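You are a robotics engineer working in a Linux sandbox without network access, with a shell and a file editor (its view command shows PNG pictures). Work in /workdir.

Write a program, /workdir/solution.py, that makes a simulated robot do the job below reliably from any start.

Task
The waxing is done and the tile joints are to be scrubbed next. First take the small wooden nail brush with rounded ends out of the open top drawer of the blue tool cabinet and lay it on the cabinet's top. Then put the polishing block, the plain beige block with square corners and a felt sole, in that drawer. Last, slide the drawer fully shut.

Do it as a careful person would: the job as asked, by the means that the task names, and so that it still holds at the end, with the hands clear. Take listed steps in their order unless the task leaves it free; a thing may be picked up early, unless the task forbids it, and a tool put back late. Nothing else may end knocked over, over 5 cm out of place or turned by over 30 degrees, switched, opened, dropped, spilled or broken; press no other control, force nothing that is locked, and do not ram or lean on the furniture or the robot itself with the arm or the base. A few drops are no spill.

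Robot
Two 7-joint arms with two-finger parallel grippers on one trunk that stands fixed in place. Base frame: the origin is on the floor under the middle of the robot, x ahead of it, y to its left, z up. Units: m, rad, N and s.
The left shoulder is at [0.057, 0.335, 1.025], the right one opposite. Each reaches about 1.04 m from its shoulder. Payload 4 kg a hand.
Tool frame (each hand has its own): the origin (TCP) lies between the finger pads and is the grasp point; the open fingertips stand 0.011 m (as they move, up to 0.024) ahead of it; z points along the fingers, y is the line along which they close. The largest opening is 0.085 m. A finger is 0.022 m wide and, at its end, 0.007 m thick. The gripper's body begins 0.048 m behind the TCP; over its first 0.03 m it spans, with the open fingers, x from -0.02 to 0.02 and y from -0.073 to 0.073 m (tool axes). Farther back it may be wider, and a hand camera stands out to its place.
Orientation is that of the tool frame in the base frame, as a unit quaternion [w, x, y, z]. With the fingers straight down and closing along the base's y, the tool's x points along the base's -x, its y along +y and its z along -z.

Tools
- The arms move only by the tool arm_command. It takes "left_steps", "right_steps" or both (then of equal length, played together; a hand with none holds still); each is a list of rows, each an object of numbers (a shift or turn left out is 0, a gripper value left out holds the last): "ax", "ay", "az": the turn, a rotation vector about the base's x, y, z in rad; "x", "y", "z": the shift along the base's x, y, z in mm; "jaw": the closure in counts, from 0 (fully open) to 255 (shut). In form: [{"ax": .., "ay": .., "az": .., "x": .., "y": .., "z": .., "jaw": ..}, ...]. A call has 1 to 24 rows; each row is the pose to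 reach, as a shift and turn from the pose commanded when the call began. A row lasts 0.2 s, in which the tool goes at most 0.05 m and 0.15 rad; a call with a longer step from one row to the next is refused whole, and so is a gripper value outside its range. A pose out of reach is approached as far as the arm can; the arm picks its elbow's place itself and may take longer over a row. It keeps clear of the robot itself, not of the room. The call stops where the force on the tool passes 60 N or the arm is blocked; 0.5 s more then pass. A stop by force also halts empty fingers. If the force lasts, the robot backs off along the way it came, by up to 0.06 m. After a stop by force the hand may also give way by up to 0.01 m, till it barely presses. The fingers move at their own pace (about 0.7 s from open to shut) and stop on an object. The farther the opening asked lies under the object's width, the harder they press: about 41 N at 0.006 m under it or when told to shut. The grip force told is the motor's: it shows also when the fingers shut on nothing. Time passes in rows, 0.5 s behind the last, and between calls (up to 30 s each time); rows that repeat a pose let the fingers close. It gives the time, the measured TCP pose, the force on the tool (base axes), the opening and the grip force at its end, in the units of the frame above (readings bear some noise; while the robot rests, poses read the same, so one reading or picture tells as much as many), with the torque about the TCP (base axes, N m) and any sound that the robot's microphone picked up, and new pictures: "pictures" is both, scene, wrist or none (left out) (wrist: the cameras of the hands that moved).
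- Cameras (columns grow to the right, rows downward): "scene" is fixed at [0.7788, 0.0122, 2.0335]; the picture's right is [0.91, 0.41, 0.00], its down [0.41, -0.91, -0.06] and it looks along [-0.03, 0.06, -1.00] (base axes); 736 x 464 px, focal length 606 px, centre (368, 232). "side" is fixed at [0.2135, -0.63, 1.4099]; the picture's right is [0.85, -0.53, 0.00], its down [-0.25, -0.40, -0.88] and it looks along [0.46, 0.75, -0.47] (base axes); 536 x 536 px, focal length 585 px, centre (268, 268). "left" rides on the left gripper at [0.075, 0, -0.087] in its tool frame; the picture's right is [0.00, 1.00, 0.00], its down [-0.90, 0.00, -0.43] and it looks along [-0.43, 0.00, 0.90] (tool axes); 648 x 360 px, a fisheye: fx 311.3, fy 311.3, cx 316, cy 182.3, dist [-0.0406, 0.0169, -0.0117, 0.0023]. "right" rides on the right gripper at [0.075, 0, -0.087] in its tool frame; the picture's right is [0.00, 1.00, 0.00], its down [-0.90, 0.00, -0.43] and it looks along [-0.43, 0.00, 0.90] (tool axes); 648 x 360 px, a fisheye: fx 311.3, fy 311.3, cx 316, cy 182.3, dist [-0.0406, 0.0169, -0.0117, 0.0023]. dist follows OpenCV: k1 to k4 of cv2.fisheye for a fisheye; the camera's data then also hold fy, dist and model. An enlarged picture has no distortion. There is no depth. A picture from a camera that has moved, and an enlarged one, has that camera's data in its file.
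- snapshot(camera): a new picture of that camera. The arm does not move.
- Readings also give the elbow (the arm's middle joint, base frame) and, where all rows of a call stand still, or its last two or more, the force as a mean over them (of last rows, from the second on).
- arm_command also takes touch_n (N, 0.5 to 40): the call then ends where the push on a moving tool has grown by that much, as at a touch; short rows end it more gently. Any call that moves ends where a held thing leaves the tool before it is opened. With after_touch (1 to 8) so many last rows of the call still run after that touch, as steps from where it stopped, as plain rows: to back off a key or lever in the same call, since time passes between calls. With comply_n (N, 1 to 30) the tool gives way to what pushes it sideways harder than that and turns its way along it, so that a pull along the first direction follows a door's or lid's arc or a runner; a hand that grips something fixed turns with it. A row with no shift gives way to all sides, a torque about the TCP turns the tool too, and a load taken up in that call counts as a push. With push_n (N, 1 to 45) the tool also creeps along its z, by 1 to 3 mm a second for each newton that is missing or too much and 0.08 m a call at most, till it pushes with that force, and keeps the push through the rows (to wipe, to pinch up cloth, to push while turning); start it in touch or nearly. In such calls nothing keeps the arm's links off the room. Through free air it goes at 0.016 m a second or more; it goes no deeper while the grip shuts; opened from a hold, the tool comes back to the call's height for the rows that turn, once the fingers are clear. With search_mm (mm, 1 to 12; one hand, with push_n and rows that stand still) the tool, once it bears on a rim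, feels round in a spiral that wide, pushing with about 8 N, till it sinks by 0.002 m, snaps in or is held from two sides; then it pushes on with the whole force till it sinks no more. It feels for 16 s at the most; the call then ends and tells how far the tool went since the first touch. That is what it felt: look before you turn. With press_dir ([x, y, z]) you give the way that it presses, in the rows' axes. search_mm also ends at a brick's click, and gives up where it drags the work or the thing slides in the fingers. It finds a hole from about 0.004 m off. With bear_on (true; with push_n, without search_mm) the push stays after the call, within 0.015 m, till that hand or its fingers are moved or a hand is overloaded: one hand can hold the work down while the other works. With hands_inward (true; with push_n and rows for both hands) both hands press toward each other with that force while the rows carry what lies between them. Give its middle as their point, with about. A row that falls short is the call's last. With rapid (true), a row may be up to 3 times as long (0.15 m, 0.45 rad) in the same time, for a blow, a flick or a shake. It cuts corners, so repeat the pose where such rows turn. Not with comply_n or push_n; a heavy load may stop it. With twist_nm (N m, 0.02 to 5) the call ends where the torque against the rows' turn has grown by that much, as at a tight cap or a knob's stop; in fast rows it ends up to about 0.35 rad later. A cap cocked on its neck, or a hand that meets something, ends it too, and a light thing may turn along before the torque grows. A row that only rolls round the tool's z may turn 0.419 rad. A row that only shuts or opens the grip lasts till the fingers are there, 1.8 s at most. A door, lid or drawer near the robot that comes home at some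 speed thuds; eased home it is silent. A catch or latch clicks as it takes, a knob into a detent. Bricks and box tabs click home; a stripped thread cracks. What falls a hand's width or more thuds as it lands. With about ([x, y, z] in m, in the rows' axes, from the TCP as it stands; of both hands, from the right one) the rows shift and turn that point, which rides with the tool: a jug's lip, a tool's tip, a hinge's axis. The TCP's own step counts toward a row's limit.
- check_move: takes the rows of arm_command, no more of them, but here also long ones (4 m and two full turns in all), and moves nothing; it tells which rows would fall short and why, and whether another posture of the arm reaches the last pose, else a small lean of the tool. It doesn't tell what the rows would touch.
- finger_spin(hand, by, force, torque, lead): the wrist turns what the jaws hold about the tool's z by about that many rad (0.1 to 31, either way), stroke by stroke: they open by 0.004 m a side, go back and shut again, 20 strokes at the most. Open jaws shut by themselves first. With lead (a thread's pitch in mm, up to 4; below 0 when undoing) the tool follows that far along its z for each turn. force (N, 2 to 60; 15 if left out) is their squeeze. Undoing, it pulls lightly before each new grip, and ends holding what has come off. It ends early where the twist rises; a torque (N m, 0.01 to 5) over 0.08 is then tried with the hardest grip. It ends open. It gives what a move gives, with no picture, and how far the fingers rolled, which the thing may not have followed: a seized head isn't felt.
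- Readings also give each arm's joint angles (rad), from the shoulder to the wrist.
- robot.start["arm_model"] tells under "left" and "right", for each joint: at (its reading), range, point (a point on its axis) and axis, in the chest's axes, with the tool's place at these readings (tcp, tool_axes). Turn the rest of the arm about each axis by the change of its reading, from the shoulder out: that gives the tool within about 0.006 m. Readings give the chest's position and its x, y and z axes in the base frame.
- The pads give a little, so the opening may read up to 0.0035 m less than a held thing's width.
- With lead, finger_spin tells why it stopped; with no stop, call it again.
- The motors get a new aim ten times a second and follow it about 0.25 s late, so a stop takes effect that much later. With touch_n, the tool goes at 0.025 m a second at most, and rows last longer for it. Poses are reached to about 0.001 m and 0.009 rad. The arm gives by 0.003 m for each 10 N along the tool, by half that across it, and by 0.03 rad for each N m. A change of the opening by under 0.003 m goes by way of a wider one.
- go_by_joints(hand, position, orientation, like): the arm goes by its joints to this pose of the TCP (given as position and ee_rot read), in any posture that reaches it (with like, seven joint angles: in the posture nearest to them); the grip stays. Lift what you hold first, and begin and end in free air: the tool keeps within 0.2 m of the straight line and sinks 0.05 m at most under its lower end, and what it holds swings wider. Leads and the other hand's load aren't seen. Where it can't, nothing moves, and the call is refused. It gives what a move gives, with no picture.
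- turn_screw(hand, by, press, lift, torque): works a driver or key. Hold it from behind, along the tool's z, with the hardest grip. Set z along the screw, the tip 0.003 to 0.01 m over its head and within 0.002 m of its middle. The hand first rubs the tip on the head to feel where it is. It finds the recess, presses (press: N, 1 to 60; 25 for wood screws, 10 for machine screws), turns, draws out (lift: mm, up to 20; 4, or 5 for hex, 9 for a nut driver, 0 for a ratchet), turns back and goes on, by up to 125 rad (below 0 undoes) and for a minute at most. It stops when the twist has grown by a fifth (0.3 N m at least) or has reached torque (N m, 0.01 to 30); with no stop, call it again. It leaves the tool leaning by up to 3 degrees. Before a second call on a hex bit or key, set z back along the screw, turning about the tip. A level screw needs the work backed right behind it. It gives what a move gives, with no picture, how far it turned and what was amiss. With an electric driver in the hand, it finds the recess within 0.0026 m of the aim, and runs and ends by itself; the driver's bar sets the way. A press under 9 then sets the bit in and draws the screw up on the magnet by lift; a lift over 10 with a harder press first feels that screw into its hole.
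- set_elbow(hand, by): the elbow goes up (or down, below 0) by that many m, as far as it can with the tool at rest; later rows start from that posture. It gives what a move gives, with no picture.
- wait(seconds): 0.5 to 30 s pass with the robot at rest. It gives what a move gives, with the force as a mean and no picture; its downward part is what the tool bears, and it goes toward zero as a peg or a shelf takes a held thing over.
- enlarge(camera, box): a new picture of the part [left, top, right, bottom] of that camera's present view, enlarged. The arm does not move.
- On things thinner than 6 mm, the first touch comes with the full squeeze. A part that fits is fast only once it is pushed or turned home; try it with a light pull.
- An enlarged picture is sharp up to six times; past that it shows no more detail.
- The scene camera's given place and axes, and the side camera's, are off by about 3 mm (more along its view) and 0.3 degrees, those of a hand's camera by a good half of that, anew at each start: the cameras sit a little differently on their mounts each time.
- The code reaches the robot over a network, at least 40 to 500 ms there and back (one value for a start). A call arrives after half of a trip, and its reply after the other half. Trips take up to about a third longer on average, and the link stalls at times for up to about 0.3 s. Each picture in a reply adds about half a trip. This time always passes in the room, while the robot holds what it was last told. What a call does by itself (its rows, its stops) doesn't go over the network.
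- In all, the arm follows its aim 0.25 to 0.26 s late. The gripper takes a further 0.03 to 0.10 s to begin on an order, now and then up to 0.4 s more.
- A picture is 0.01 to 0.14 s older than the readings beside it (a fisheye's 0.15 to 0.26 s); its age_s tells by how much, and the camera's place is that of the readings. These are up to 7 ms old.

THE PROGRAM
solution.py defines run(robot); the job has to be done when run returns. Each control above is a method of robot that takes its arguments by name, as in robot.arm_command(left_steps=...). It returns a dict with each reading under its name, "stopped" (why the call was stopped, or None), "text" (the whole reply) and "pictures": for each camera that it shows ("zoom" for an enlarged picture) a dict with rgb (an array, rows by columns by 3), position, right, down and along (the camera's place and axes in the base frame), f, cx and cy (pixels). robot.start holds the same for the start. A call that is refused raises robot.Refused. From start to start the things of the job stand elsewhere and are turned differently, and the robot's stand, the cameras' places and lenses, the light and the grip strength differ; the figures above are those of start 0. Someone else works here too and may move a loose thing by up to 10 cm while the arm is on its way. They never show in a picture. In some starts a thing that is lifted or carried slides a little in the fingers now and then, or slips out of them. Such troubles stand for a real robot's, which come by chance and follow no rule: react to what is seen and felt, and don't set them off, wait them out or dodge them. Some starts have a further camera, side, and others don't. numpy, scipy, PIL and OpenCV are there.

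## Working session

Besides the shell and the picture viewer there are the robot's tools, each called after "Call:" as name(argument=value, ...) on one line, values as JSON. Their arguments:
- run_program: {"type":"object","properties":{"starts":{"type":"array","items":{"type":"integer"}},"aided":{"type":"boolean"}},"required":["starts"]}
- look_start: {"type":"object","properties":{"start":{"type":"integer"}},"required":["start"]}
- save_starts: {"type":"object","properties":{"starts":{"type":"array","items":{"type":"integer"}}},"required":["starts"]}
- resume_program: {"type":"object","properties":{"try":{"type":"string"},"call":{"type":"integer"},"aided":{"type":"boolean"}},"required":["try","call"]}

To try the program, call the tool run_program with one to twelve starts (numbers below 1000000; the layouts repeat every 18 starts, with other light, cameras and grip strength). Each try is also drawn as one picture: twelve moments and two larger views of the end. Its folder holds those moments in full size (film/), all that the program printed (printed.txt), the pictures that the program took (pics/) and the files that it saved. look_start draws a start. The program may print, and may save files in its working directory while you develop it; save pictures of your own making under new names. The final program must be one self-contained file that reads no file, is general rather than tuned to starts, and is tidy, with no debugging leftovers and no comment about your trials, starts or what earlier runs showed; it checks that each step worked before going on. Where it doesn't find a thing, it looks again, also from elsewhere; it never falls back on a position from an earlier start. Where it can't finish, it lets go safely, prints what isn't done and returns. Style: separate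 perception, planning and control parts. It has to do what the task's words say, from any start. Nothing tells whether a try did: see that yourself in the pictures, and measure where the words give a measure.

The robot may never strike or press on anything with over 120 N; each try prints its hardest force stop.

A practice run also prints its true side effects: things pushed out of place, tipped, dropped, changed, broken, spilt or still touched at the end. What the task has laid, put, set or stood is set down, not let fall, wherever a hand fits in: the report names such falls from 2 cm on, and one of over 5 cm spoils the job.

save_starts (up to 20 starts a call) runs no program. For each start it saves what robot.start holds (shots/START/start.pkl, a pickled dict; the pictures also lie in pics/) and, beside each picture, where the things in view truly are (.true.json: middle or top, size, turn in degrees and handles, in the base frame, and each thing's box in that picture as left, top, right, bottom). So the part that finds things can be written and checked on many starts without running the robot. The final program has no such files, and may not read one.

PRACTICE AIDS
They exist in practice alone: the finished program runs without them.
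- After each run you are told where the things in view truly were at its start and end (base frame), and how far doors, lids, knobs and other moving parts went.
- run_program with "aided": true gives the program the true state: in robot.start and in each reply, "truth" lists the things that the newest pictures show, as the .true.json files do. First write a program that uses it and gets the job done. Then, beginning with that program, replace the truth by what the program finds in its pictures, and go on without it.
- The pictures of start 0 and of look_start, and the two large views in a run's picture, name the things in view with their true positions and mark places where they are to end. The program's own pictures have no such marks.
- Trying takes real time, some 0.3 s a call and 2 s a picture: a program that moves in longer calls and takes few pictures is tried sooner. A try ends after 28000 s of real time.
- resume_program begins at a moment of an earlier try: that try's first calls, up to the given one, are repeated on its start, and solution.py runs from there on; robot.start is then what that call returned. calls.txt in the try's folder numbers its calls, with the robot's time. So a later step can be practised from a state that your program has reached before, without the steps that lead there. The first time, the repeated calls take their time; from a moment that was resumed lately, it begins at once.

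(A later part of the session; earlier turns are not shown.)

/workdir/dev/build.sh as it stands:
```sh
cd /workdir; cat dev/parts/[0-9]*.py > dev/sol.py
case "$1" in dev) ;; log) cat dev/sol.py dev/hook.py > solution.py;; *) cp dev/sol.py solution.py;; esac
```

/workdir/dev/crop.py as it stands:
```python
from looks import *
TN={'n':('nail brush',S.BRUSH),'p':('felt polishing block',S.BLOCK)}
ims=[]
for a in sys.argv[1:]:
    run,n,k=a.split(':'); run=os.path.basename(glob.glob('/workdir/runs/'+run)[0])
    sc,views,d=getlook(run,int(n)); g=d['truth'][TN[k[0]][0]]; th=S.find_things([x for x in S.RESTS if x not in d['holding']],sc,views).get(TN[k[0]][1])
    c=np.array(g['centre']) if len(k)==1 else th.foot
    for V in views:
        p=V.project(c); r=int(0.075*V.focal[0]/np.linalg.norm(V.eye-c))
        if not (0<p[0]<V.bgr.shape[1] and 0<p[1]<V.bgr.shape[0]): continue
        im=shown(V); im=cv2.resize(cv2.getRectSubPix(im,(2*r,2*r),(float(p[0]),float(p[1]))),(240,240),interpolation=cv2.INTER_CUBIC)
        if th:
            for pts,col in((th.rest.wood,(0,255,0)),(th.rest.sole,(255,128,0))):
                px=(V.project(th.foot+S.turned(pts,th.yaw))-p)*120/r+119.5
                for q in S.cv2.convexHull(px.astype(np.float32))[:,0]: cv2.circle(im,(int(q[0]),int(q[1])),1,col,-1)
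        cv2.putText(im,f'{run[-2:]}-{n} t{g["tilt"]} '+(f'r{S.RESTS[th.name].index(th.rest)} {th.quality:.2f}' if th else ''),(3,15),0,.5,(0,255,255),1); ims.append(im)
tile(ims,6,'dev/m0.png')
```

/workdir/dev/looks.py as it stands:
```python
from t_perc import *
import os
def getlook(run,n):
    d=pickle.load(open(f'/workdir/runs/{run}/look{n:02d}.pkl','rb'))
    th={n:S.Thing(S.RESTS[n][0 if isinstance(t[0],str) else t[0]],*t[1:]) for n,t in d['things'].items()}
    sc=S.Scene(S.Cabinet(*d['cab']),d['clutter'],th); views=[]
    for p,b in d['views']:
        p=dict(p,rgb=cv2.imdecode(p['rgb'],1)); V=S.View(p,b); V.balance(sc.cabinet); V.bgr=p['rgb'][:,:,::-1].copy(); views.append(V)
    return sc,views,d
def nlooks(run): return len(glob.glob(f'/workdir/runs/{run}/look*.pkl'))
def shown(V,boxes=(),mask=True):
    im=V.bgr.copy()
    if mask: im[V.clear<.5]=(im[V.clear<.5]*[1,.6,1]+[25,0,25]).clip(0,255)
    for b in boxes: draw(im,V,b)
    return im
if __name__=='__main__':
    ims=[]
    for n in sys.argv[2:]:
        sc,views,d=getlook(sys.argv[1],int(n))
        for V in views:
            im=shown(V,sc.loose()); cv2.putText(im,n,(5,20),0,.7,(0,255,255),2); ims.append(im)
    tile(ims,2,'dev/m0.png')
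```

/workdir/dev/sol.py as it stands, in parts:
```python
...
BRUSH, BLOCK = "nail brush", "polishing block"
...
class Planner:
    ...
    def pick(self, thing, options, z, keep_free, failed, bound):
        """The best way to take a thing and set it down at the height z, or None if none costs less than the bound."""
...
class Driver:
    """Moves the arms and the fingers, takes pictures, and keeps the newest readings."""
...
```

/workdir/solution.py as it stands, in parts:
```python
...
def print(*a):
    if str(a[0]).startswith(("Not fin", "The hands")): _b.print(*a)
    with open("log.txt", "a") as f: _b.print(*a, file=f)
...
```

View /workdir/dev/m0.png

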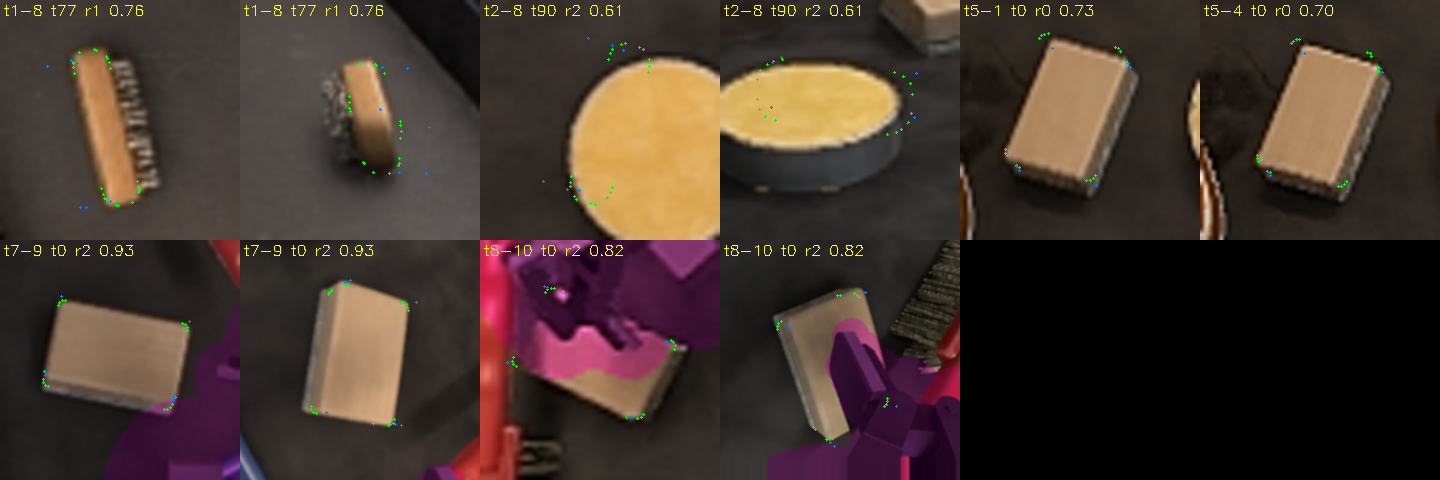

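Call:
run_program(starts=[4,6], aided=true)

```text
start 4: the program ran to its end; ended at 480 s after 248 calls; force stops 0; side effects: wax pad tipped; joint brush was dropped, not set down; wax pad was dropped, not set down; felt polishing block was let fall 11 cm into its place; picture: runs/010_start4/film.png
truly, at the start (base frame, m): nail brush middle [0.548, 0.231, 0.869], turned 87.0 degrees; cabinet top top [0.918, 0.1, 0.96], turned -90.0 degrees; felt polishing block middle [0.803, 0.011, 0.976], turned 2.0 degrees; top cabinet drawer inside top [0.659, 0.1, 0.852], turned -90.0 degrees; top cabinet drawer middle [0.569, 0.1, 0.872], slid to 0.25 (shut 0.0, open 0.375); batch card middle [0.745, 0.3, 0.96], turned -90.0 degrees; paste wax tin middle [0.765, 0.12, 0.974], turned 0.0 degrees
truly, at the end (base frame, m): nail brush middle [0.663, 0.333, 0.869], turned 16.0 degrees; cabinet top top [0.918, 0.1, 0.96], turned -90.0 degrees; felt polishing block middle [0.617, 0.191, 0.877], turned -18.0 degrees; top cabinet drawer inside top [0.664, 0.1, 0.852], turned -90.0 degrees; top cabinet drawer middle [0.574, 0.1, 0.872], slid to 0.2447 (shut 0.0, open 0.375)
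truly, parts that move: top cabinet drawer slides from 0 (shut) to 375 (open) mm: 250 at the start, 244.7 to 250 on the way, 244.7 at the end; degreaser bottle trigger turns from 0 (shut) to 20 (open) degrees: -0 at the start, -0 to -0 on the way, -0 at the end; second cabinet drawer slides from 0 (shut) to 375 (open) mm: 0 at the start, 0 to 0 on the way, 0 at the end; third cabinet drawer slides from 0 (shut) to 375 (open) mm: 0 at the start, 0 to 0 on the way, 0 at the end; fourth cabinet drawer slides from 0 (shut) to 375 (open) mm: 0 at the start, 0 to 0 on the way, 0 at the end

start 6: the program ran to its end; ended at 393 s after 204 calls; force stops 0; side effects: wax pad tipped; joint brush was dropped, not set down; wax pad was dropped, not set down; nail brush was let fall 13 cm into its place; felt polishing block was let fall 10 cm into its place; picture: runs/010_start6/film.png
truly, at the start (base frame, m): nail brush middle [0.557, 0.278, 0.869], turned 54.0 degrees; cabinet top top [0.968, 0.1, 0.96], turned -90.0 degrees; felt polishing block middle [0.867, -0.079, 0.976], turned 4.0 degrees; top cabinet drawer inside top [0.709, 0.1, 0.852], turned -90.0 degrees; top cabinet drawer middle [0.619, 0.1, 0.872], slid to 0.25 (shut 0.0, open 0.375)
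truly, at the end (base frame, m): nail brush middle [0.609, 0.164, 0.869], turned 164.0 degrees; cabinet top top [0.968, 0.1, 0.96], turned -90.0 degrees; felt polishing block middle [0.722, 0.216, 0.868], turned -81.0 degrees; top cabinet drawer inside top [0.707, 0.1, 0.852], turned -90.0 degrees; top cabinet drawer middle [0.618, 0.1, 0.872], slid to 0.2516 (shut 0.0, open 0.375)
truly, parts that move: top cabinet drawer slides from 0 (shut) to 375 (open) mm: 250 at the start, 250 to 251.7 on the way, 251.6 at the end; second cabinet drawer slides from 0 (shut) to 375 (open) mm: 0 at the start, 0 to 0 on the way, 0 at the end; third cabinet drawer slides from 0 (shut) to 375 (open) mm: 0 at the start, 0 to 0 on the way, 0 at the end; fourth cabinet drawer slides from 0 (shut) to 375 (open) mm: 0 at the start, 0 to 0 on the way, 0 at the end; degreaser bottle trigger turns from 0 (shut) to 20 (open) degrees: -0 at the start, -0 to -0 on the way, -0 at the end
```

```bash
cd /workdir; for s in 4 6; do echo == $s; grep -v -E "feel False|jaws .* 0.0[5-9]|approach -> [lr]" runs/010_start$s/log.txt | sed "s/{.*//; s/'P0 [^']*'//; s/'N0 [^']*'//" | grep -v -E "look[0-9]+ [0-9.]+s \[, \]" | cut -c1-170 | head -90; done
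```

```text
== 4
   TRUTH USED N0 [-0.362  0.131  0.852] yaw87.0 q1.00 ERR(0.0,0.0,0.0)
   TRUTH USED P0 [-0.108 -0.09   0.96 ] yaw2.0 q1.00 ERR(0.0,0.0,0.0)
[34] survey Cabinet(x=np.float64(0.9171138996002351), y=np.float64(0.09826338300802248), yaw=np.float64(0.003708177927520293), out=np.float64(0.24786281438986935)) 
[37] PLAN 4.4s left c0.2 yaw88 sk0 t15 r0 ah2 z29 o61 -> [ 0.558  0.217  0.881 -0.229]
    jaws left 0.000 -> 0.0355 F[-0.2, -0.8, 1.0] grip 28.3
[73] grasp -> True
[96] PLAN 3.4s left c0.4 yaw8 sk-0 t38 r0 ah5 z29 o61 -> [ 0.603  0.292  0.881 -0.077]
[108] look8 4.1s ['N3 [-0.276  0.196  0.852] yaw9.4 q0.65 ERR(-1.2,1.3,0.4) z0.869 tilt180', 'P2 [-0.114 -0.09   0.96 ] yaw2.0 q1.00 ERR(0.2,-3.0,0.0)'] 
[108] approach -> None
[114] look9 2.7s ['N3 [-0.276  0.196  0.852] yaw9.4 q0.65 ERR(-1.3,1.3,0.4) z0.869 tilt180', 'P2 [-0.114 -0.09   0.96 ] yaw2.0 q1.00 ERR(0.2,-3.1,0.0)'] 
[114] PLAN 3.5s left c0.5 yaw9 sk0 t38 r0 ah5 z29 o71 -> [ 0.603  0.307  0.881 -0.05 ]
[131] look10 2.7s ['N3 [-0.276  0.196  0.852] yaw9.2 q0.66 ERR(-1.3,1.4,0.2) z0.869 tilt180', 'P2 [-0.114 -0.09   0.96 ] yaw2.2 q1.00 ERR(0.2,-3.0,0.2)'] 
[140] look11 0.9s ['N3 [-0.26   0.198  0.852] yaw14.1 q1.00 ERR(-1.0,0.8,0.1) z0.869 tilt180', 'P2 [-0.115 -0.09   0.96 ] yaw2.0 q1.00 ERR(-0.1,-3.3,-0.0)'] 
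[140] approach -> None
[143] look12 0.9s ['N3 [-0.26   0.198  0.852] yaw14.1 q1.00 ERR(-0.9,0.8,0.1) z0.869 tilt180', 'P2 [-0.115 -0.09   0.96 ] yaw2.0 q1.00 ERR(-0.1,-3.3,-0.0)'] 
[143] PLAN 3.5s left c0.5 yaw14 sk0 t38 r0 ah5 z29 o61 -> [ 0.603  0.307  0.881 -0.05 ]
[156] look13 2.6s ['N3 [-0.261  0.198  0.852] yaw14.3 q0.71 ERR(-1.3,1.1,0.3) z0.869 tilt180', 'P2 [-0.114 -0.09   0.96 ] yaw2.0 q1.00 ERR(0.2,-3.2,0.0)'] 
    PLAY FAILED miss [ 2.065 -3.613  7.028] None open 0.0632 q[-0.449  0.651 -0.888  2.021  1.689  0.717 -1.841] 
[162] approach -> None
[163] look14 1.0s ['N3 [-0.256  0.197  0.852] yaw14.1 q0.93 ERR(-0.9,0.7,0.1) z0.869 tilt180', 'P2 [-0.115 -0.09   0.96 ] yaw2.0 q1.00 ERR(-0.1,-3.3,-0.0)'] 
[163] PLAN 3.7s right c0.4 yaw14 sk0 t45 r0 ah6 z28 o71 -> [0.616 0.288 0.88  0.845]
    PLAY FAILED miss [ 1.965 -3.313  7.028] None open 0.0632 q[-0.443  0.651 -0.887  2.011  1.66   0.723 -1.82 ] 
[189] look15 2.7s ['N3 [-0.253  0.235  0.852] yaw16.9 q0.94 ERR(0.8,-0.7,0.9) z0.869 tilt180', 'P2 [-0.114 -0.09   0.96 ] yaw2.1 q1.00 ERR(-0.0,-3.3,0.1)'] 
[189] approach -> None
[194] look16 0.9s ['N3 [-0.253  0.235  0.852] yaw16.9 q0.95 ERR(0.8,-0.7,0.9) z0.869 tilt180', 'P2 [-0.114 -0.09   0.96 ] yaw2.1 q1.00 ERR(-0.0,-3.3,0.1)'] 
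[194] PLAN 1.8s left c0.9 yaw2 sk0 t38 r0 ah5 z38 o75 -> [ 0.616  0.039  0.89  -0.485]
[218] look17 2.4s ['N3 [-0.256  0.233  0.852] yaw16.5 q1.00 ERR(-2.1,-2.7,0.5) z0.869 tilt180', ] 
[218] approach -> None
[222] look18 2.3s ['N3 [-0.256  0.233  0.852] yaw16.5 q1.00 ERR(-2.1,-2.7,0.5) z0.869 tilt180', ] 
[222] PLAN 1.9s left c1.1 yaw-18 sk-20 t30 r0 ah4 z38 o85 -> [ 0.617  0.039  0.89  -0.485]
[232] look19 2.3s ['N3 [-0.256  0.233  0.852] yaw16.6 q1.00 ERR(-2.1,-2.8,0.6) z0.869 tilt180', ] 
[240] look20 1.0s ['N3 [-0.256  0.233  0.852] yaw16.6 q1.00 ERR(-2.2,-2.7,0.6) z0.869 tilt180', ] 
[247] grasp -> True
    PLAY FAILED miss [ 0.092 -0.528  8.9  ] None open 0.05 q[-0.002  0.962 -0.272  0.637 -0.14   2.042  0.099] 
[262] look21 2.3s ['N3 [-0.255  0.237  0.852] yaw17.5 q0.85 ERR(-1.3,1.4,1.5) z0.869 tilt180', 'P3 [-0.148  0.053  0.96 ] yaw357.6 q0.60 ERR(180.3,-130.9,-88.4) z0.868 ti
   TRUTH USED P2 [-0.327  0.185  0.852] yaw-94.0 q1.00 ERR(0.0,0.0,0.0) z0.868 tilt180
[266] look22 2.3s ['N3 [-0.255  0.237  0.852] yaw17.7 q0.85 ERR(-1.2,1.4,1.7) z0.869 tilt180', 'P2 [-0.33   0.186  0.852] yaw-94.0 q0.64 ERR(-2.5,1.1,-0.0) z0.868 tilt180
[266] PLAN 2.3s left c0.6 yaw96 sk10 t0 r0 ah11 z26 o85 -> [ 0.561  0.249  0.878 -0.168]
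[278] look23 1.0s ['N3 [-0.254  0.234  0.852] yaw15.9 q0.97 ERR(0.7,-1.3,-0.1) z0.869 tilt180', 'P2 [-0.328  0.18   0.852] yaw-93.6 q0.90 ERR(-0.6,-5.0,0.4) z0.868 tilt18
[284] look24 1.0s ['N3 [-0.253  0.235  0.852] yaw15.9 q0.95 ERR(1.6,-0.5,-0.1) z0.869 tilt180', 'P2 [-0.328  0.178  0.852] yaw-92.3 q0.81 ERR(-0.1,-6.5,1.7) z0.868 tilt18
   TRUTH USED P2 [-0.327  0.185  0.852] yaw-94.0 q1.00 ERR(0.0,0.0,0.0) z0.868 tilt180
[291] grasp -> True
[309] look25 2.2s ['N3 [-0.255  0.236  0.852] yaw19.5 q0.89 ERR(-2.0,0.6,3.5) z0.869 tilt180', 'P3 [-0.147  0.053  0.96 ] yaw357.3 q0.60 ERR(161.5,77.0,88.3) z0.868 tilt1
   TRUTH USED P2 [-0.309 -0.023  0.852] yaw89.0 q1.00 ERR(0.0,0.0,0.0) z0.868 tilt180
[313] look26 1.0s ['N3 [-0.255  0.236  0.852] yaw19.6 q0.88 ERR(-2.0,0.5,3.6) z0.869 tilt180', 'P2 [-0.312 -0.027  0.852] yaw89.0 q0.88 ERR(-2.6,-3.4,-0.0) z0.868 tilt180
[313] PLAN 1.4s left c0.7 yaw69 sk-20 t30 r0 ah4 z27 o85 -> [ 0.605  0.054  0.879 -0.473]
[324] look27 2.3s ['N3 [-0.255  0.234  0.852] yaw15.9 q1.00 ERR(-1.9,-2.0,-0.1) z0.869 tilt180', 'P2 [-0.311 -0.023  0.852] yaw88.8 q0.75 ERR(-2.2,-0.0,-0.2) z0.868 tilt1
[331] look28 2.3s ['N3 [-0.255  0.234  0.852] yaw16.0 q1.00 ERR(-1.9,-2.1,-0.0) z0.869 tilt180', 'P2 [-0.311 -0.024  0.852] yaw89.1 q0.78 ERR(-2.0,-0.9,0.1) z0.868 tilt18
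[339] grasp -> True
    PLAY FAILED miss [-1.708  0.772  8.4  ] None open 0.0502 q[ 0.51   0.956  0.3    0.653  0.155  2.049 -0.079] 
[359] look29 2.3s ['N3 [-0.255  0.236  0.852] yaw19.7 q0.89 ERR(-2.1,0.4,3.7) z0.869 tilt180', 'P3 [-0.147  0.053  0.96 ] yaw357.3 q0.60 ERR(228.5,-17.0,59.3) z0.868 tilt
   TRUTH USED P2 [-0.376  0.071  0.852] yaw-62.0 q1.00 ERR(0.0,0.0,0.0) z0.868 tilt180
[363] look30 1.0s ['N3 [-0.255  0.236  0.852] yaw19.7 q0.88 ERR(-2.0,0.5,3.7) z0.869 tilt180', 'P2 [-0.38   0.072  0.852] yaw-62.7 q0.89 ERR(-4.2,0.4,-0.7) z0.868 tilt180
[363] PLAN 2.2s left c0.4 yaw117 sk0 t22 r0 ah3 z27 o75 -> [ 0.569  0.173  0.879 -0.305]
[378] look31 1.0s ['N3 [-0.255  0.234  0.852] yaw17.1 q0.91 ERR(-1.8,-1.2,1.1) z0.869 tilt180', 'P2 [-0.376  0.07   0.852] yaw-61.8 q0.92 ERR(-0.2,-1.0,0.2) z0.868 tilt18
[384] look32 2.3s ['N3 [-0.255  0.234  0.852] yaw16.5 q0.90 ERR(-2.1,-1.6,0.5) z0.869 tilt180', 'P2 [-0.376  0.072  0.852] yaw-61.8 q0.79 ERR(-0.5,0.8,0.2) z0.868 tilt180
[392] grasp -> True
    PLAY FAILED miss [-1.308 -1.428  9.5  ] None open 0.0504 q[-0.059  0.993 -0.525  0.625  0.033  2.046  0.   ] 
[411] look33 2.4s ['N3 [-0.255  0.236  0.852] yaw19.4 q0.87 ERR(-1.8,0.5,3.4) z0.869 tilt180', 'P1 [-0.413  0.138  0.852] yaw112.1 q0.66 ERR(-7.6,-0.2,0.1) z0.877 tilt90'
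   TRUTH USED P1 [-0.406  0.138  0.852] yaw112.0 q1.00 ERR(0.0,0.0,0.0) z0.877 tilt90
[415] look34 2.3s ['N3 [-0.255  0.236  0.852] yaw19.3 q0.87 ERR(-1.8,0.6,3.3) z0.869 tilt180', 'P1 [-0.413  0.138  0.852] yaw112.5 q0.72 ERR(-7.7,-0.2,0.5) z0.877 tilt90'
   TRUTH USED P1 [-0.406  0.138  0.852] yaw112.0 q1.00 ERR(0.0,0.0,0.0) z0.877 tilt90
[415] PLAN 3.6s left c1.2 yaw132 sk20 t15 r9 ah13 z49 o67 -> [ 0.523  0.22   0.901 -0.241]
[433] look35 2.3s ['N3 [-0.254  0.235  0.852] yaw16.5 q1.00 ERR(-1.0,-0.9,0.5) z0.869 tilt180', 'P3 [-0.407  0.151  0.852] yaw111.3 q0.79 ERR(-1.2,13.1,-0.7) z0.877 tilt9
   TRUTH USED P1 [-0.406  0.138  0.852] yaw112.0 q1.00 ERR(0.0,0.0,0.0) z0.877 tilt90
[439] look36 2.3s ['N3 [-0.256  0.235  0.852] yaw16.4 q0.89 ERR(-2.3,-0.9,0.4) z0.869 tilt180', 'P1 [-0.407  0.138  0.852] yaw291.6 q0.62 ERR(-0.9,0.2,-0.4) z0.877 tilt90
    jaws left 0.000 -> 0.0318 F[-0.1, -0.2, 1.9] grip 26.4
[449] grasp -> True
[470] look37 2.4s ['N3 [-0.255  0.236  0.852] yaw19.2 q0.87 ERR(-2.2,0.7,3.2) z0.869 tilt180', 'P3 [-0.295  0.09   0.852] yaw337.9 q0.78 ERR(4.9,-3.9,-4.1) z0.877 tilt90'
   TRUTH USED P1 [-0.3    0.094  0.852] yaw-18.0 q1.00 ERR(0.0,0.0,0.0) z0.877 tilt90
[479] look38 2.7s ['N3 [-0.255  0.234  0.852] yaw16.1 q0.73 ERR(-1.8,-2.0,0.1) z0.869 tilt180', 'P1 [-0.3    0.092  0.852] yaw-14.1 q0.82 ERR(0.1,-1.9,3.9) z0.877 tilt90'
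== 6
   TRUTH USED N0 [-0.418  0.171  0.852] yaw54.0 q1.00 ERR(0.0,0.0,0.0)
   TRUTH USED P0 [-0.106 -0.184  0.96 ] yaw4.0 q1.00 ERR(0.0,0.0,0.0)
    travel True 1 off [ 0.167 -0.002  0.15   0.002  0.014  0.    -0.01 ] None
[35] survey Cabinet(x=np.float64(0.9671834904009317), y=np.float64(0.09898131884140547), yaw=np.float64(0.0012797864413749069), out=np.float64(0.2458549483696348)) 
[39] PLAN 4.9s left c1.9 yaw-123 sk0 t30 r0 ah29 z29 o52 -> [ 0.632  0.281  0.881 -0.094]
    jaws left 0.000 -> 0.0362 F[-0.2, 0.7, -0.1] grip 29.7
[76] grasp -> True
    PLAY FAILED miss [  0.7   2.  -82.1] stopped in row 2 (left hand): the held thing left the tool; the commanded pose is now the measured one open 0.0 q[-0.175  0.819 -
    PLAY FAILED miss [-0.943 -1.821 -5.   ] None open 0.0 q[ 0.583  0.302  0.492  1.744 -0.333  0.621  0.297] 
    PLAY FAILED miss [-1.043  0.079  8.9  ] None open 0.0 q[0.464 1.016 0.426 0.464 0.009 2.044 0.003] 
[94] look6 2.6s ['N1 [-0.381  0.121  0.852] yaw330.7 q1.00 ERR(-1.9,0.9,-0.3) z0.87 tilt90', ] 
[99] look7 0.9s ['N1 [-0.381  0.121  0.852] yaw330.7 q0.99 ERR(-1.6,0.7,-0.3) z0.87 tilt90', ] 
[99] PLAN 3.9s left c0.1 yaw-29 sk0 t0 r0 ah0 z28 o69 -> [ 0.6    0.219  0.88  -0.213]
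[109] look8 1.0s ['N1 [-0.379  0.121  0.852] yaw330.8 q0.99 ERR(-0.5,0.6,-0.2) z0.87 tilt90', ] 
[114] look9 2.7s ['N1 [-0.374  0.036  0.852] yaw151.5 q0.72 ERR(-7.7,-14.0,0.5) z0.87 tilt90', ] 
   TRUTH USED N1 [-0.366  0.05   0.852] yaw-29.0 q1.00 ERR(0.0,0.0,0.0) z0.87 tilt90
[114] approach -> None
[119] look10 2.8s ['N1 [-0.367  0.05   0.852] yaw-28.4 q0.71 ERR(-0.8,-0.7,0.6) z0.87 tilt90', ] 
[119] PLAN 3.6s left c0.5 yaw152 sk0 t7 r0 ah1 z29 o59 -> [ 0.599  0.144  0.881 -0.342]
[142] look11 0.9s ['N1 [-0.368  0.049  0.852] yaw-27.9 q0.88 ERR(-1.9,-1.2,1.1) z0.87 tilt90', ] 
[148] look12 0.9s ['N1 [-0.367  0.048  0.852] yaw-29.6 q0.89 ERR(-1.2,-2.5,-0.6) z0.87 tilt90', ] 
    jaws left 0.000 -> 0.0341 F[-0.6, -0.7, 2.7] grip 29.7
[154] grasp -> True
[176] look13 2.7s ['N3 [-0.269  0.139  0.852] yaw148.2 q0.99 ERR(0.4,0.3,2.2) z0.869 tilt180', ] 
[181] look14 1.0s ['N3 [-0.269  0.139  0.852] yaw148.2 q0.99 ERR(0.4,0.3,2.2) z0.869 tilt180', ] 
[181] PLAN 3.7s left c0.4 yaw-32 sk-0 t38 r0 ah5 z29 o61 -> [ 0.655  0.249  0.881 -0.144]
[196] look15 1.0s ['N3 [-0.268  0.138  0.852] yaw146.6 q0.99 ERR(0.6,-0.6,0.6) z0.869 tilt180', ] 
[201] look16 1.0s ['N3 [-0.268  0.138  0.852] yaw145.9 q0.92 ERR(1.1,-0.1,-0.1) z0.869 tilt180', ] 
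    jaws left 0.000 -> 0.0362 F[0.5, 0.1, -0.7] grip 29.8
[208] grasp -> True
    PLAY FAILED miss [ 32.093 -17.797  13.428] stopped in row 2 (left hand): the held thing left the tool; the commanded pose is now the measured one open 0.0 q[-0.082  0
[216] look17 2.6s ['N3 [-0.283  0.149  0.852] yaw141.8 q1.00 ERR(-0.4,-0.1,-0.2) z0.869 tilt180', ] 
[216] PLAN 3.9s left c0.2 yaw-38 sk0 t30 r0 ah4 z29 o71 -> [ 0.656  0.249  0.881 -0.144]
[228] look18 1.0s ['N3 [-0.283  0.149  0.852] yaw141.7 q0.99 ERR(-0.5,-0.0,-0.3) z0.869 tilt180', ] 
[233] look19 1.0s ['N3 [-0.285  0.151  0.852] yaw140.7 q0.91 ERR(-1.8,1.6,-1.3) z0.869 tilt180', ] 
    jaws left 0.000 -> 0.0361 F[-0.2, 0.0, 0.3] grip 29.5
[240] grasp -> True
    PLAY FAILED miss [-2.743  0.579  9.9  ] None open 0.0361 q[0.222 0.981 0.009 0.454 0.    2.049 0.019] 
[257] look20 2.6s ['N1 [-0.359  0.077  0.852] yaw170.6 q0.84 ERR(-1.2,-0.7,0.6) z0.87 tilt90', ] 
[261] look21 1.0s ['N1 [-0.359  0.077  0.852] yaw170.6 q0.84 ERR(-1.2,-0.7,0.6) z0.87 tilt90', ] 
[261] PLAN 2.3s left c3.6 yaw-25 sk-30 t45 r-9 ah17 z30 o85 -> [ 0.658 -0.057  0.882 -0.582]
[270] look22 2.6s [] 
   TRUTH USED N1 [-0.358  0.077  0.852] yaw170.0 q1.00 ERR(0.0,0.0,0.0) z0.87 tilt90
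[277] look23 2.6s [] 
   TRUTH USED N1 [-0.358  0.077  0.852] yaw170.0 q1.00 ERR(0.0,0.0,0.0) z0.87 tilt90
[286] grasp -> True
    PLAY FAILED miss [-1.343  1.279 12.2  ] None open 0.0501 q[-0.058  1.049 -0.415  0.442 -0.087  2.047  0.042] 
[304] look24 2.3s ['N1 [-0.36   0.067  0.852] yaw170.7 q0.81 ERR(-1.3,-4.3,0.7) z0.869 tilt77', 'P1 [-0.126 -0.004  0.96 ] yaw224.8 q0.60 ERR(279.4,-223.1,72.8) z0.868 ti
   TRUTH USED P2 [-0.405  0.22   0.852] yaw152.0 q1.00 ERR(0.0,0.0,0.0) z0.868 tilt180
[308] look25 0.9s ['N1 [-0.36   0.067  0.852] yaw170.7 q0.81 ERR(-1.3,-4.3,0.7) z0.869 tilt77', 'P2 [-0.412  0.224  0.852] yaw151.3 q0.83 ERR(-6.9,4.6,-0.7) z0.868 tilt18
   TRUTH USED P2 [-0.405  0.22   0.852] yaw152.0 q1.00 ERR(0.0,0.0,0.0) z0.868 tilt180
[308] PLAN 1.5s left c0.5 yaw152 sk0 t15 r0 ah2 z27 o75 -> [ 0.61   0.309  0.879 -0.048]
[323] look26 2.7s [, 'P2 [-0.406  0.218  0.852] yaw152.0 q0.85 ERR(-1.5,-1.7,-0.0) z0.868 tilt180'] 
   TRUTH USED N1 [-0.359  0.071  0.852] yaw170.0 q1.00 ERR(0.0,0.0,0.0) z0.869 tilt77
[330] look27 3.9s [] 
   TRUTH USED N1 [-0.359  0.071  0.852] yaw170.0 q1.00 ERR(0.0,0.0,0.0) z0.869 tilt77
   TRUTH USED P2 [-0.405  0.22   0.852] yaw152.0 q1.00 ERR(0.0,0.0,0.0) z0.868 tilt180
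[341] grasp -> True
[363] look28 4.1s ['N2 [-0.36   0.064  0.852] yaw164.4 q0.98 ERR(-2.2,-1.3,0.4) z0.869 tilt77', 'P1 [-0.126 -0.004  0.96 ] yaw224.6 q0.56 ERR(119.5,-121.2,-54.4) z0.868 t
   TRUTH USED P2 [-0.245  0.117  0.852] yaw-81.0 q1.00 ERR(0.0,0.0,0.0) z0.868 tilt180
[369] look29 2.4s ['N2 [-0.36   0.064  0.852] yaw164.4 q0.97 ERR(-2.2,-1.3,0.4) z0.869 tilt77', 'P2 [-0.245  0.119  0.852] yaw-81.1 q0.79 ERR(-0.4,1.5,-0.1) z0.868 tilt18
[369] PLAN 0.3s NONE
[374] look30 2.3s ['N2 [-0.36   0.064  0.852] yaw164.4 q0.97 ERR(-2.2,-1.3,0.4) z0.869 tilt77', 'P2 [-0.245  0.119  0.852] yaw-81.1 q0.79 ERR(-0.4,1.5,-0.1) z0.868 tilt18
[374] PLAN 0.3s NONE
[379] look31 2.3s ['N2 [-0.36   0.064  0.852] yaw164.4 q0.97 ERR(-2.2,-1.4,0.4) z0.869 tilt77', 'P2 [-0.245  0.119  0.852] yaw-81.1 q0.79 ERR(-0.3,1.5,-0.1) z0.868 tilt18
[379] PLAN 0.3s NONE
[384] look32 2.3s ['N2 [-0.36   0.064  0.852] yaw164.4 q0.97 ERR(-2.3,-1.3,0.4) z0.869 tilt77', 'P2 [-0.245  0.119  0.852] yaw-81.1 q0.79 ERR(-0.3,1.5,-0.1) z0.868 tilt18
[384] PLAN 0.3s NONE
[392] look33 2.2s ['N2 [-0.359  0.064  0.852] yaw164.4 q0.86 ERR(-1.2,-2.0,0.4) z0.869 tilt77', 'P2 [-0.246  0.119  0.852] yaw-79.2 q0.71 ERR(-1.3,1.4,1.8) z0.868 tilt180
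```

```bash
cd /workdir
sh dev/build.sh dev; cat dev/sol.py > solution.py; cat >> solution.py <<'E'

def run(robot):
    d = Driver(robot) if "arm_model" in robot.start else None
    np.set_printoptions(precision=1, suppress=True, linewidth=200)
    def show(r):
        o = robot.snapshot(camera="left"); tr = o["truth"]; tr = tr["things"] if isinstance(tr, dict) else tr
        g = [t for t in tr if t["name"] == "nail brush"]
        print(r["time_s"], r["left_position"][2], r["left_opening"], r["left_grip_force"], r["left_force"], r["stopped"], r.get("heard"),
              g and (1000 * (np.array(g[0]["centre"]) - o["left_position"]), g[0]["yaw"], g[0]["tilt"]))
    show(robot.wait(seconds=0.5))
    for k in range(7):
        show(robot.arm_command(left_steps=[{"z": 15}]))
    for k in range(6):
        show(robot.arm_command(left_steps=[{"y": -15}, {"y": -30}]))
E
```

```text
(no output)
```

Call:
resume_program(try="009_start1", call=42, aided=true)

```text
start 1: the program crashed; ended at 67 s after 2 calls; force stops 0; side effects: joint brush is still touched; picture: runs/011_start1/film.png
truly, at the start (base frame, m): nail brush middle [0.585, 0.279, 0.869], turned 142.0 degrees; cabinet top top [0.918, 0.15, 0.96], turned -90.0 degrees; felt polishing block middle [0.903, 0.04, 0.976], turned 64.0 degrees; top cabinet drawer inside top [0.659, 0.15, 0.852], turned -90.0 degrees; top cabinet drawer middle [0.569, 0.15, 0.872], slid to 0.25 (shut 0.0, open 0.375)
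truly, at the end (base frame, m): nail brush middle [0.566, 0.288, 0.904], turned 142.0 degrees; cabinet top top [0.918, 0.15, 0.96], turned -90.0 degrees; felt polishing block middle [0.903, 0.04, 0.976], turned 64.0 degrees; top cabinet drawer inside top [0.659, 0.15, 0.852], turned -90.0 degrees; top cabinet drawer middle [0.569, 0.15, 0.872], slid to 0.25 (shut 0.0, open 0.375); batch card middle [0.79, 0.384, 0.96], turned -90.0 degrees; paste wax tin middle [0.81, 0.204, 0.974], turned 0.0 degrees; second cabinet drawer middle [0.819, 0.15, 0.779], slid to 0.0 (shut 0.0, open 0.375); third cabinet drawer middle [0.819, 0.15, 0.685], slid to 0.0 (shut 0.0, open 0.375); ink pad middle [0.95, 0.314, 0.968], turned -90.0 degrees; rubber stamp middle [0.93, 0.434, 0.999], turned -90.0 degrees; fourth cabinet drawer middle [0.819, 0.15, 0.592], slid to 0.0 (shut 0.0, open 0.375)
truly, parts that move: top cabinet drawer slides from 0 (shut) to 375 (open) mm: 250 at the start, 250 to 250 on the way, 250 at the end; second cabinet drawer slides from 0 (shut) to 375 (open) mm: 0 at the start, 0 to 0 on the way, 0 at the end; third cabinet drawer slides from 0 (shut) to 375 (open) mm: 0 at the start, 0 to 0 on the way, 0 at the end; fourth cabinet drawer slides from 0 (shut) to 375 (open) mm: 0 at the start, 0 to 0 on the way, 0 at the end
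Traceback (most recent call last):
  File "solution.py", line 1937, in run
    show(robot.wait(seconds=0.5))
    ~~~~^^^^^^^^^^^^^^^^^^^^^^^^^
  File "solution.py", line 1936, in show
    g and (1000 * (np.array(g[0]["centre"]) - o["left_position"]), g[0]["yaw"], g[0]["tilt"]))
                                              ~^^^^^^^^^^^^^^^^^
KeyError: 'left_position'
```

```bash
cd /workdir; sed -i 's/- o\["left_position"\])/- r["left_position"])/' solution.py
```

```text
(no output)
```

Call:
resume_program(try="009_start1", call=42, aided=true)

```text
start 1: the program ran to its end; ended at 80 s after 28 calls; force stops 0; side effects: joint brush was dropped, not set down; nail brush was let fall 5 cm into its place; picture: runs/012_start1/film.png
truly, at the start (base frame, m): nail brush middle [0.585, 0.279, 0.869], turned 142.0 degrees; cabinet top top [0.918, 0.15, 0.96], turned -90.0 degrees; felt polishing block middle [0.903, 0.04, 0.976], turned 64.0 degrees; top cabinet drawer inside top [0.659, 0.15, 0.852], turned -90.0 degrees; top cabinet drawer middle [0.569, 0.15, 0.872], slid to 0.25 (shut 0.0, open 0.375)
truly, at the end (base frame, m): nail brush middle [0.545, 0.209, 0.869], turned 136.0 degrees; cabinet top top [0.918, 0.15, 0.96], turned -90.0 degrees; felt polishing block middle [0.903, 0.04, 0.976], turned 64.0 degrees; top cabinet drawer inside top [0.659, 0.15, 0.852], turned -90.0 degrees; top cabinet drawer middle [0.569, 0.15, 0.872], slid to 0.25 (shut 0.0, open 0.375); paste wax tin middle [0.81, 0.204, 0.974], turned 0.0 degrees; second cabinet drawer middle [0.819, 0.15, 0.779], slid to 0.0 (shut 0.0, open 0.375); batch card middle [0.79, 0.384, 0.96], turned -90.0 degrees; third cabinet drawer middle [0.819,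 0.15, 0.685], slid to 0.0 (shut 0.0, open 0.375); ink pad middle [0.95, 0.314, 0.968], turned -90.0 degrees; hand brush middle [0.91, -0.1, 0.999], turned 0.0 degrees
truly, parts that move: top cabinet drawer slides from 0 (shut) to 375 (open) mm: 250 at the start, 250 to 250 on the way, 250 at the end; second cabinet drawer slides from 0 (shut) to 375 (open) mm: 0 at the start, 0 to 0 on the way, 0 at the end; third cabinet drawer slides from 0 (shut) to 375 (open) mm: 0 at the start, 0 to 0 on the way, 0 at the end; fourth cabinet drawer slides from 0 (shut) to 375 (open) mm: 0 at the start, 0 to 0 on the way, 0 at the end
66.7 0.9163 0.036 33.2 [0.0, -0.1, -0.1] None None (array([  4.8,  -4.2, -12.3]), 142.0, 0)
67.6 0.9312 0.036 32.8 [0.1, 0.6, -0.1] None None (array([  4.9,  -4.3, -12.2]), 142.0, 0)
68.5 0.9465 0.0364 0.1 [-0.2, 0.0, -1.5] None None (array([ 15.6, -17.5, -50.5]), 141.0, 29)
69.7 0.9585 0.0 24.2 [-0.1, 0.2, -0.4] stopped in row 1 (left hand): the held thing left the tool; the commanded pose is now the measured one None (array([-17. , -83.1, -89.5]), 136.0, 180)
70.6 0.9727 0.0 24.9 [-0.2, 1.1, 0.0] None None (array([ -16.9,  -83.9, -103.7]), 136.0, 180)
71.5 0.9891 0.0 24.5 [-0.8, 0.1, 1.5] None None (array([ -17.6,  -84. , -120.1]), 136.0, 180)
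72.5 1.0036 0.0 24.1 [0.0, 0.6, -0.2] None None (array([ -17.4,  -84.2, -134.6]), 136.0, 180)
73.4 1.0187 0.0 24.0 [-1.1, 0.1, 0.6] None None (array([ -16.7,  -83.6, -149.7]), 136.0, 180)
74.5 1.0184 0.0 24.0 [0.0, 0.7, -0.3] None None (array([ -18.2,  -52.1, -149.4]), 136.0, 180)
75.6 1.019 0.0 24.7 [-0.4, 0.5, -0.3] None None (array([ -17.2,  -24.7, -150. ]), 136.0, 180)
76.8 1.0189 0.0 24.4 [0.0, -0.5, 0.0] None None (array([ -16.8,    4.8, -149.9]), 136.0, 180)
77.9 1.0184 0.0 23.7 [0.6, 0.6, 0.4] None None (array([ -17.6,   35. , -149.4]), 136.0, 180)
79.0 1.0186 0.0 23.7 [-0.5, -0.1, 0.3] None None (array([ -16.6,   65.6, -149.6]), 136.0, 180)
80.1 1.0166 0.0 24.7 [-0.2, 0.0, 0.2] None None (array([ -15.4,   96.9, -147.6]), 136.0, 180)
```

```bash
cd /workdir
python dev/crop.py 010_start4:{8,13,22,24,27,33,35,36,37,38}:p 010_start4:{8,13}:n 010_start6:{9,10,22}:n
```

```text
(no output)
```

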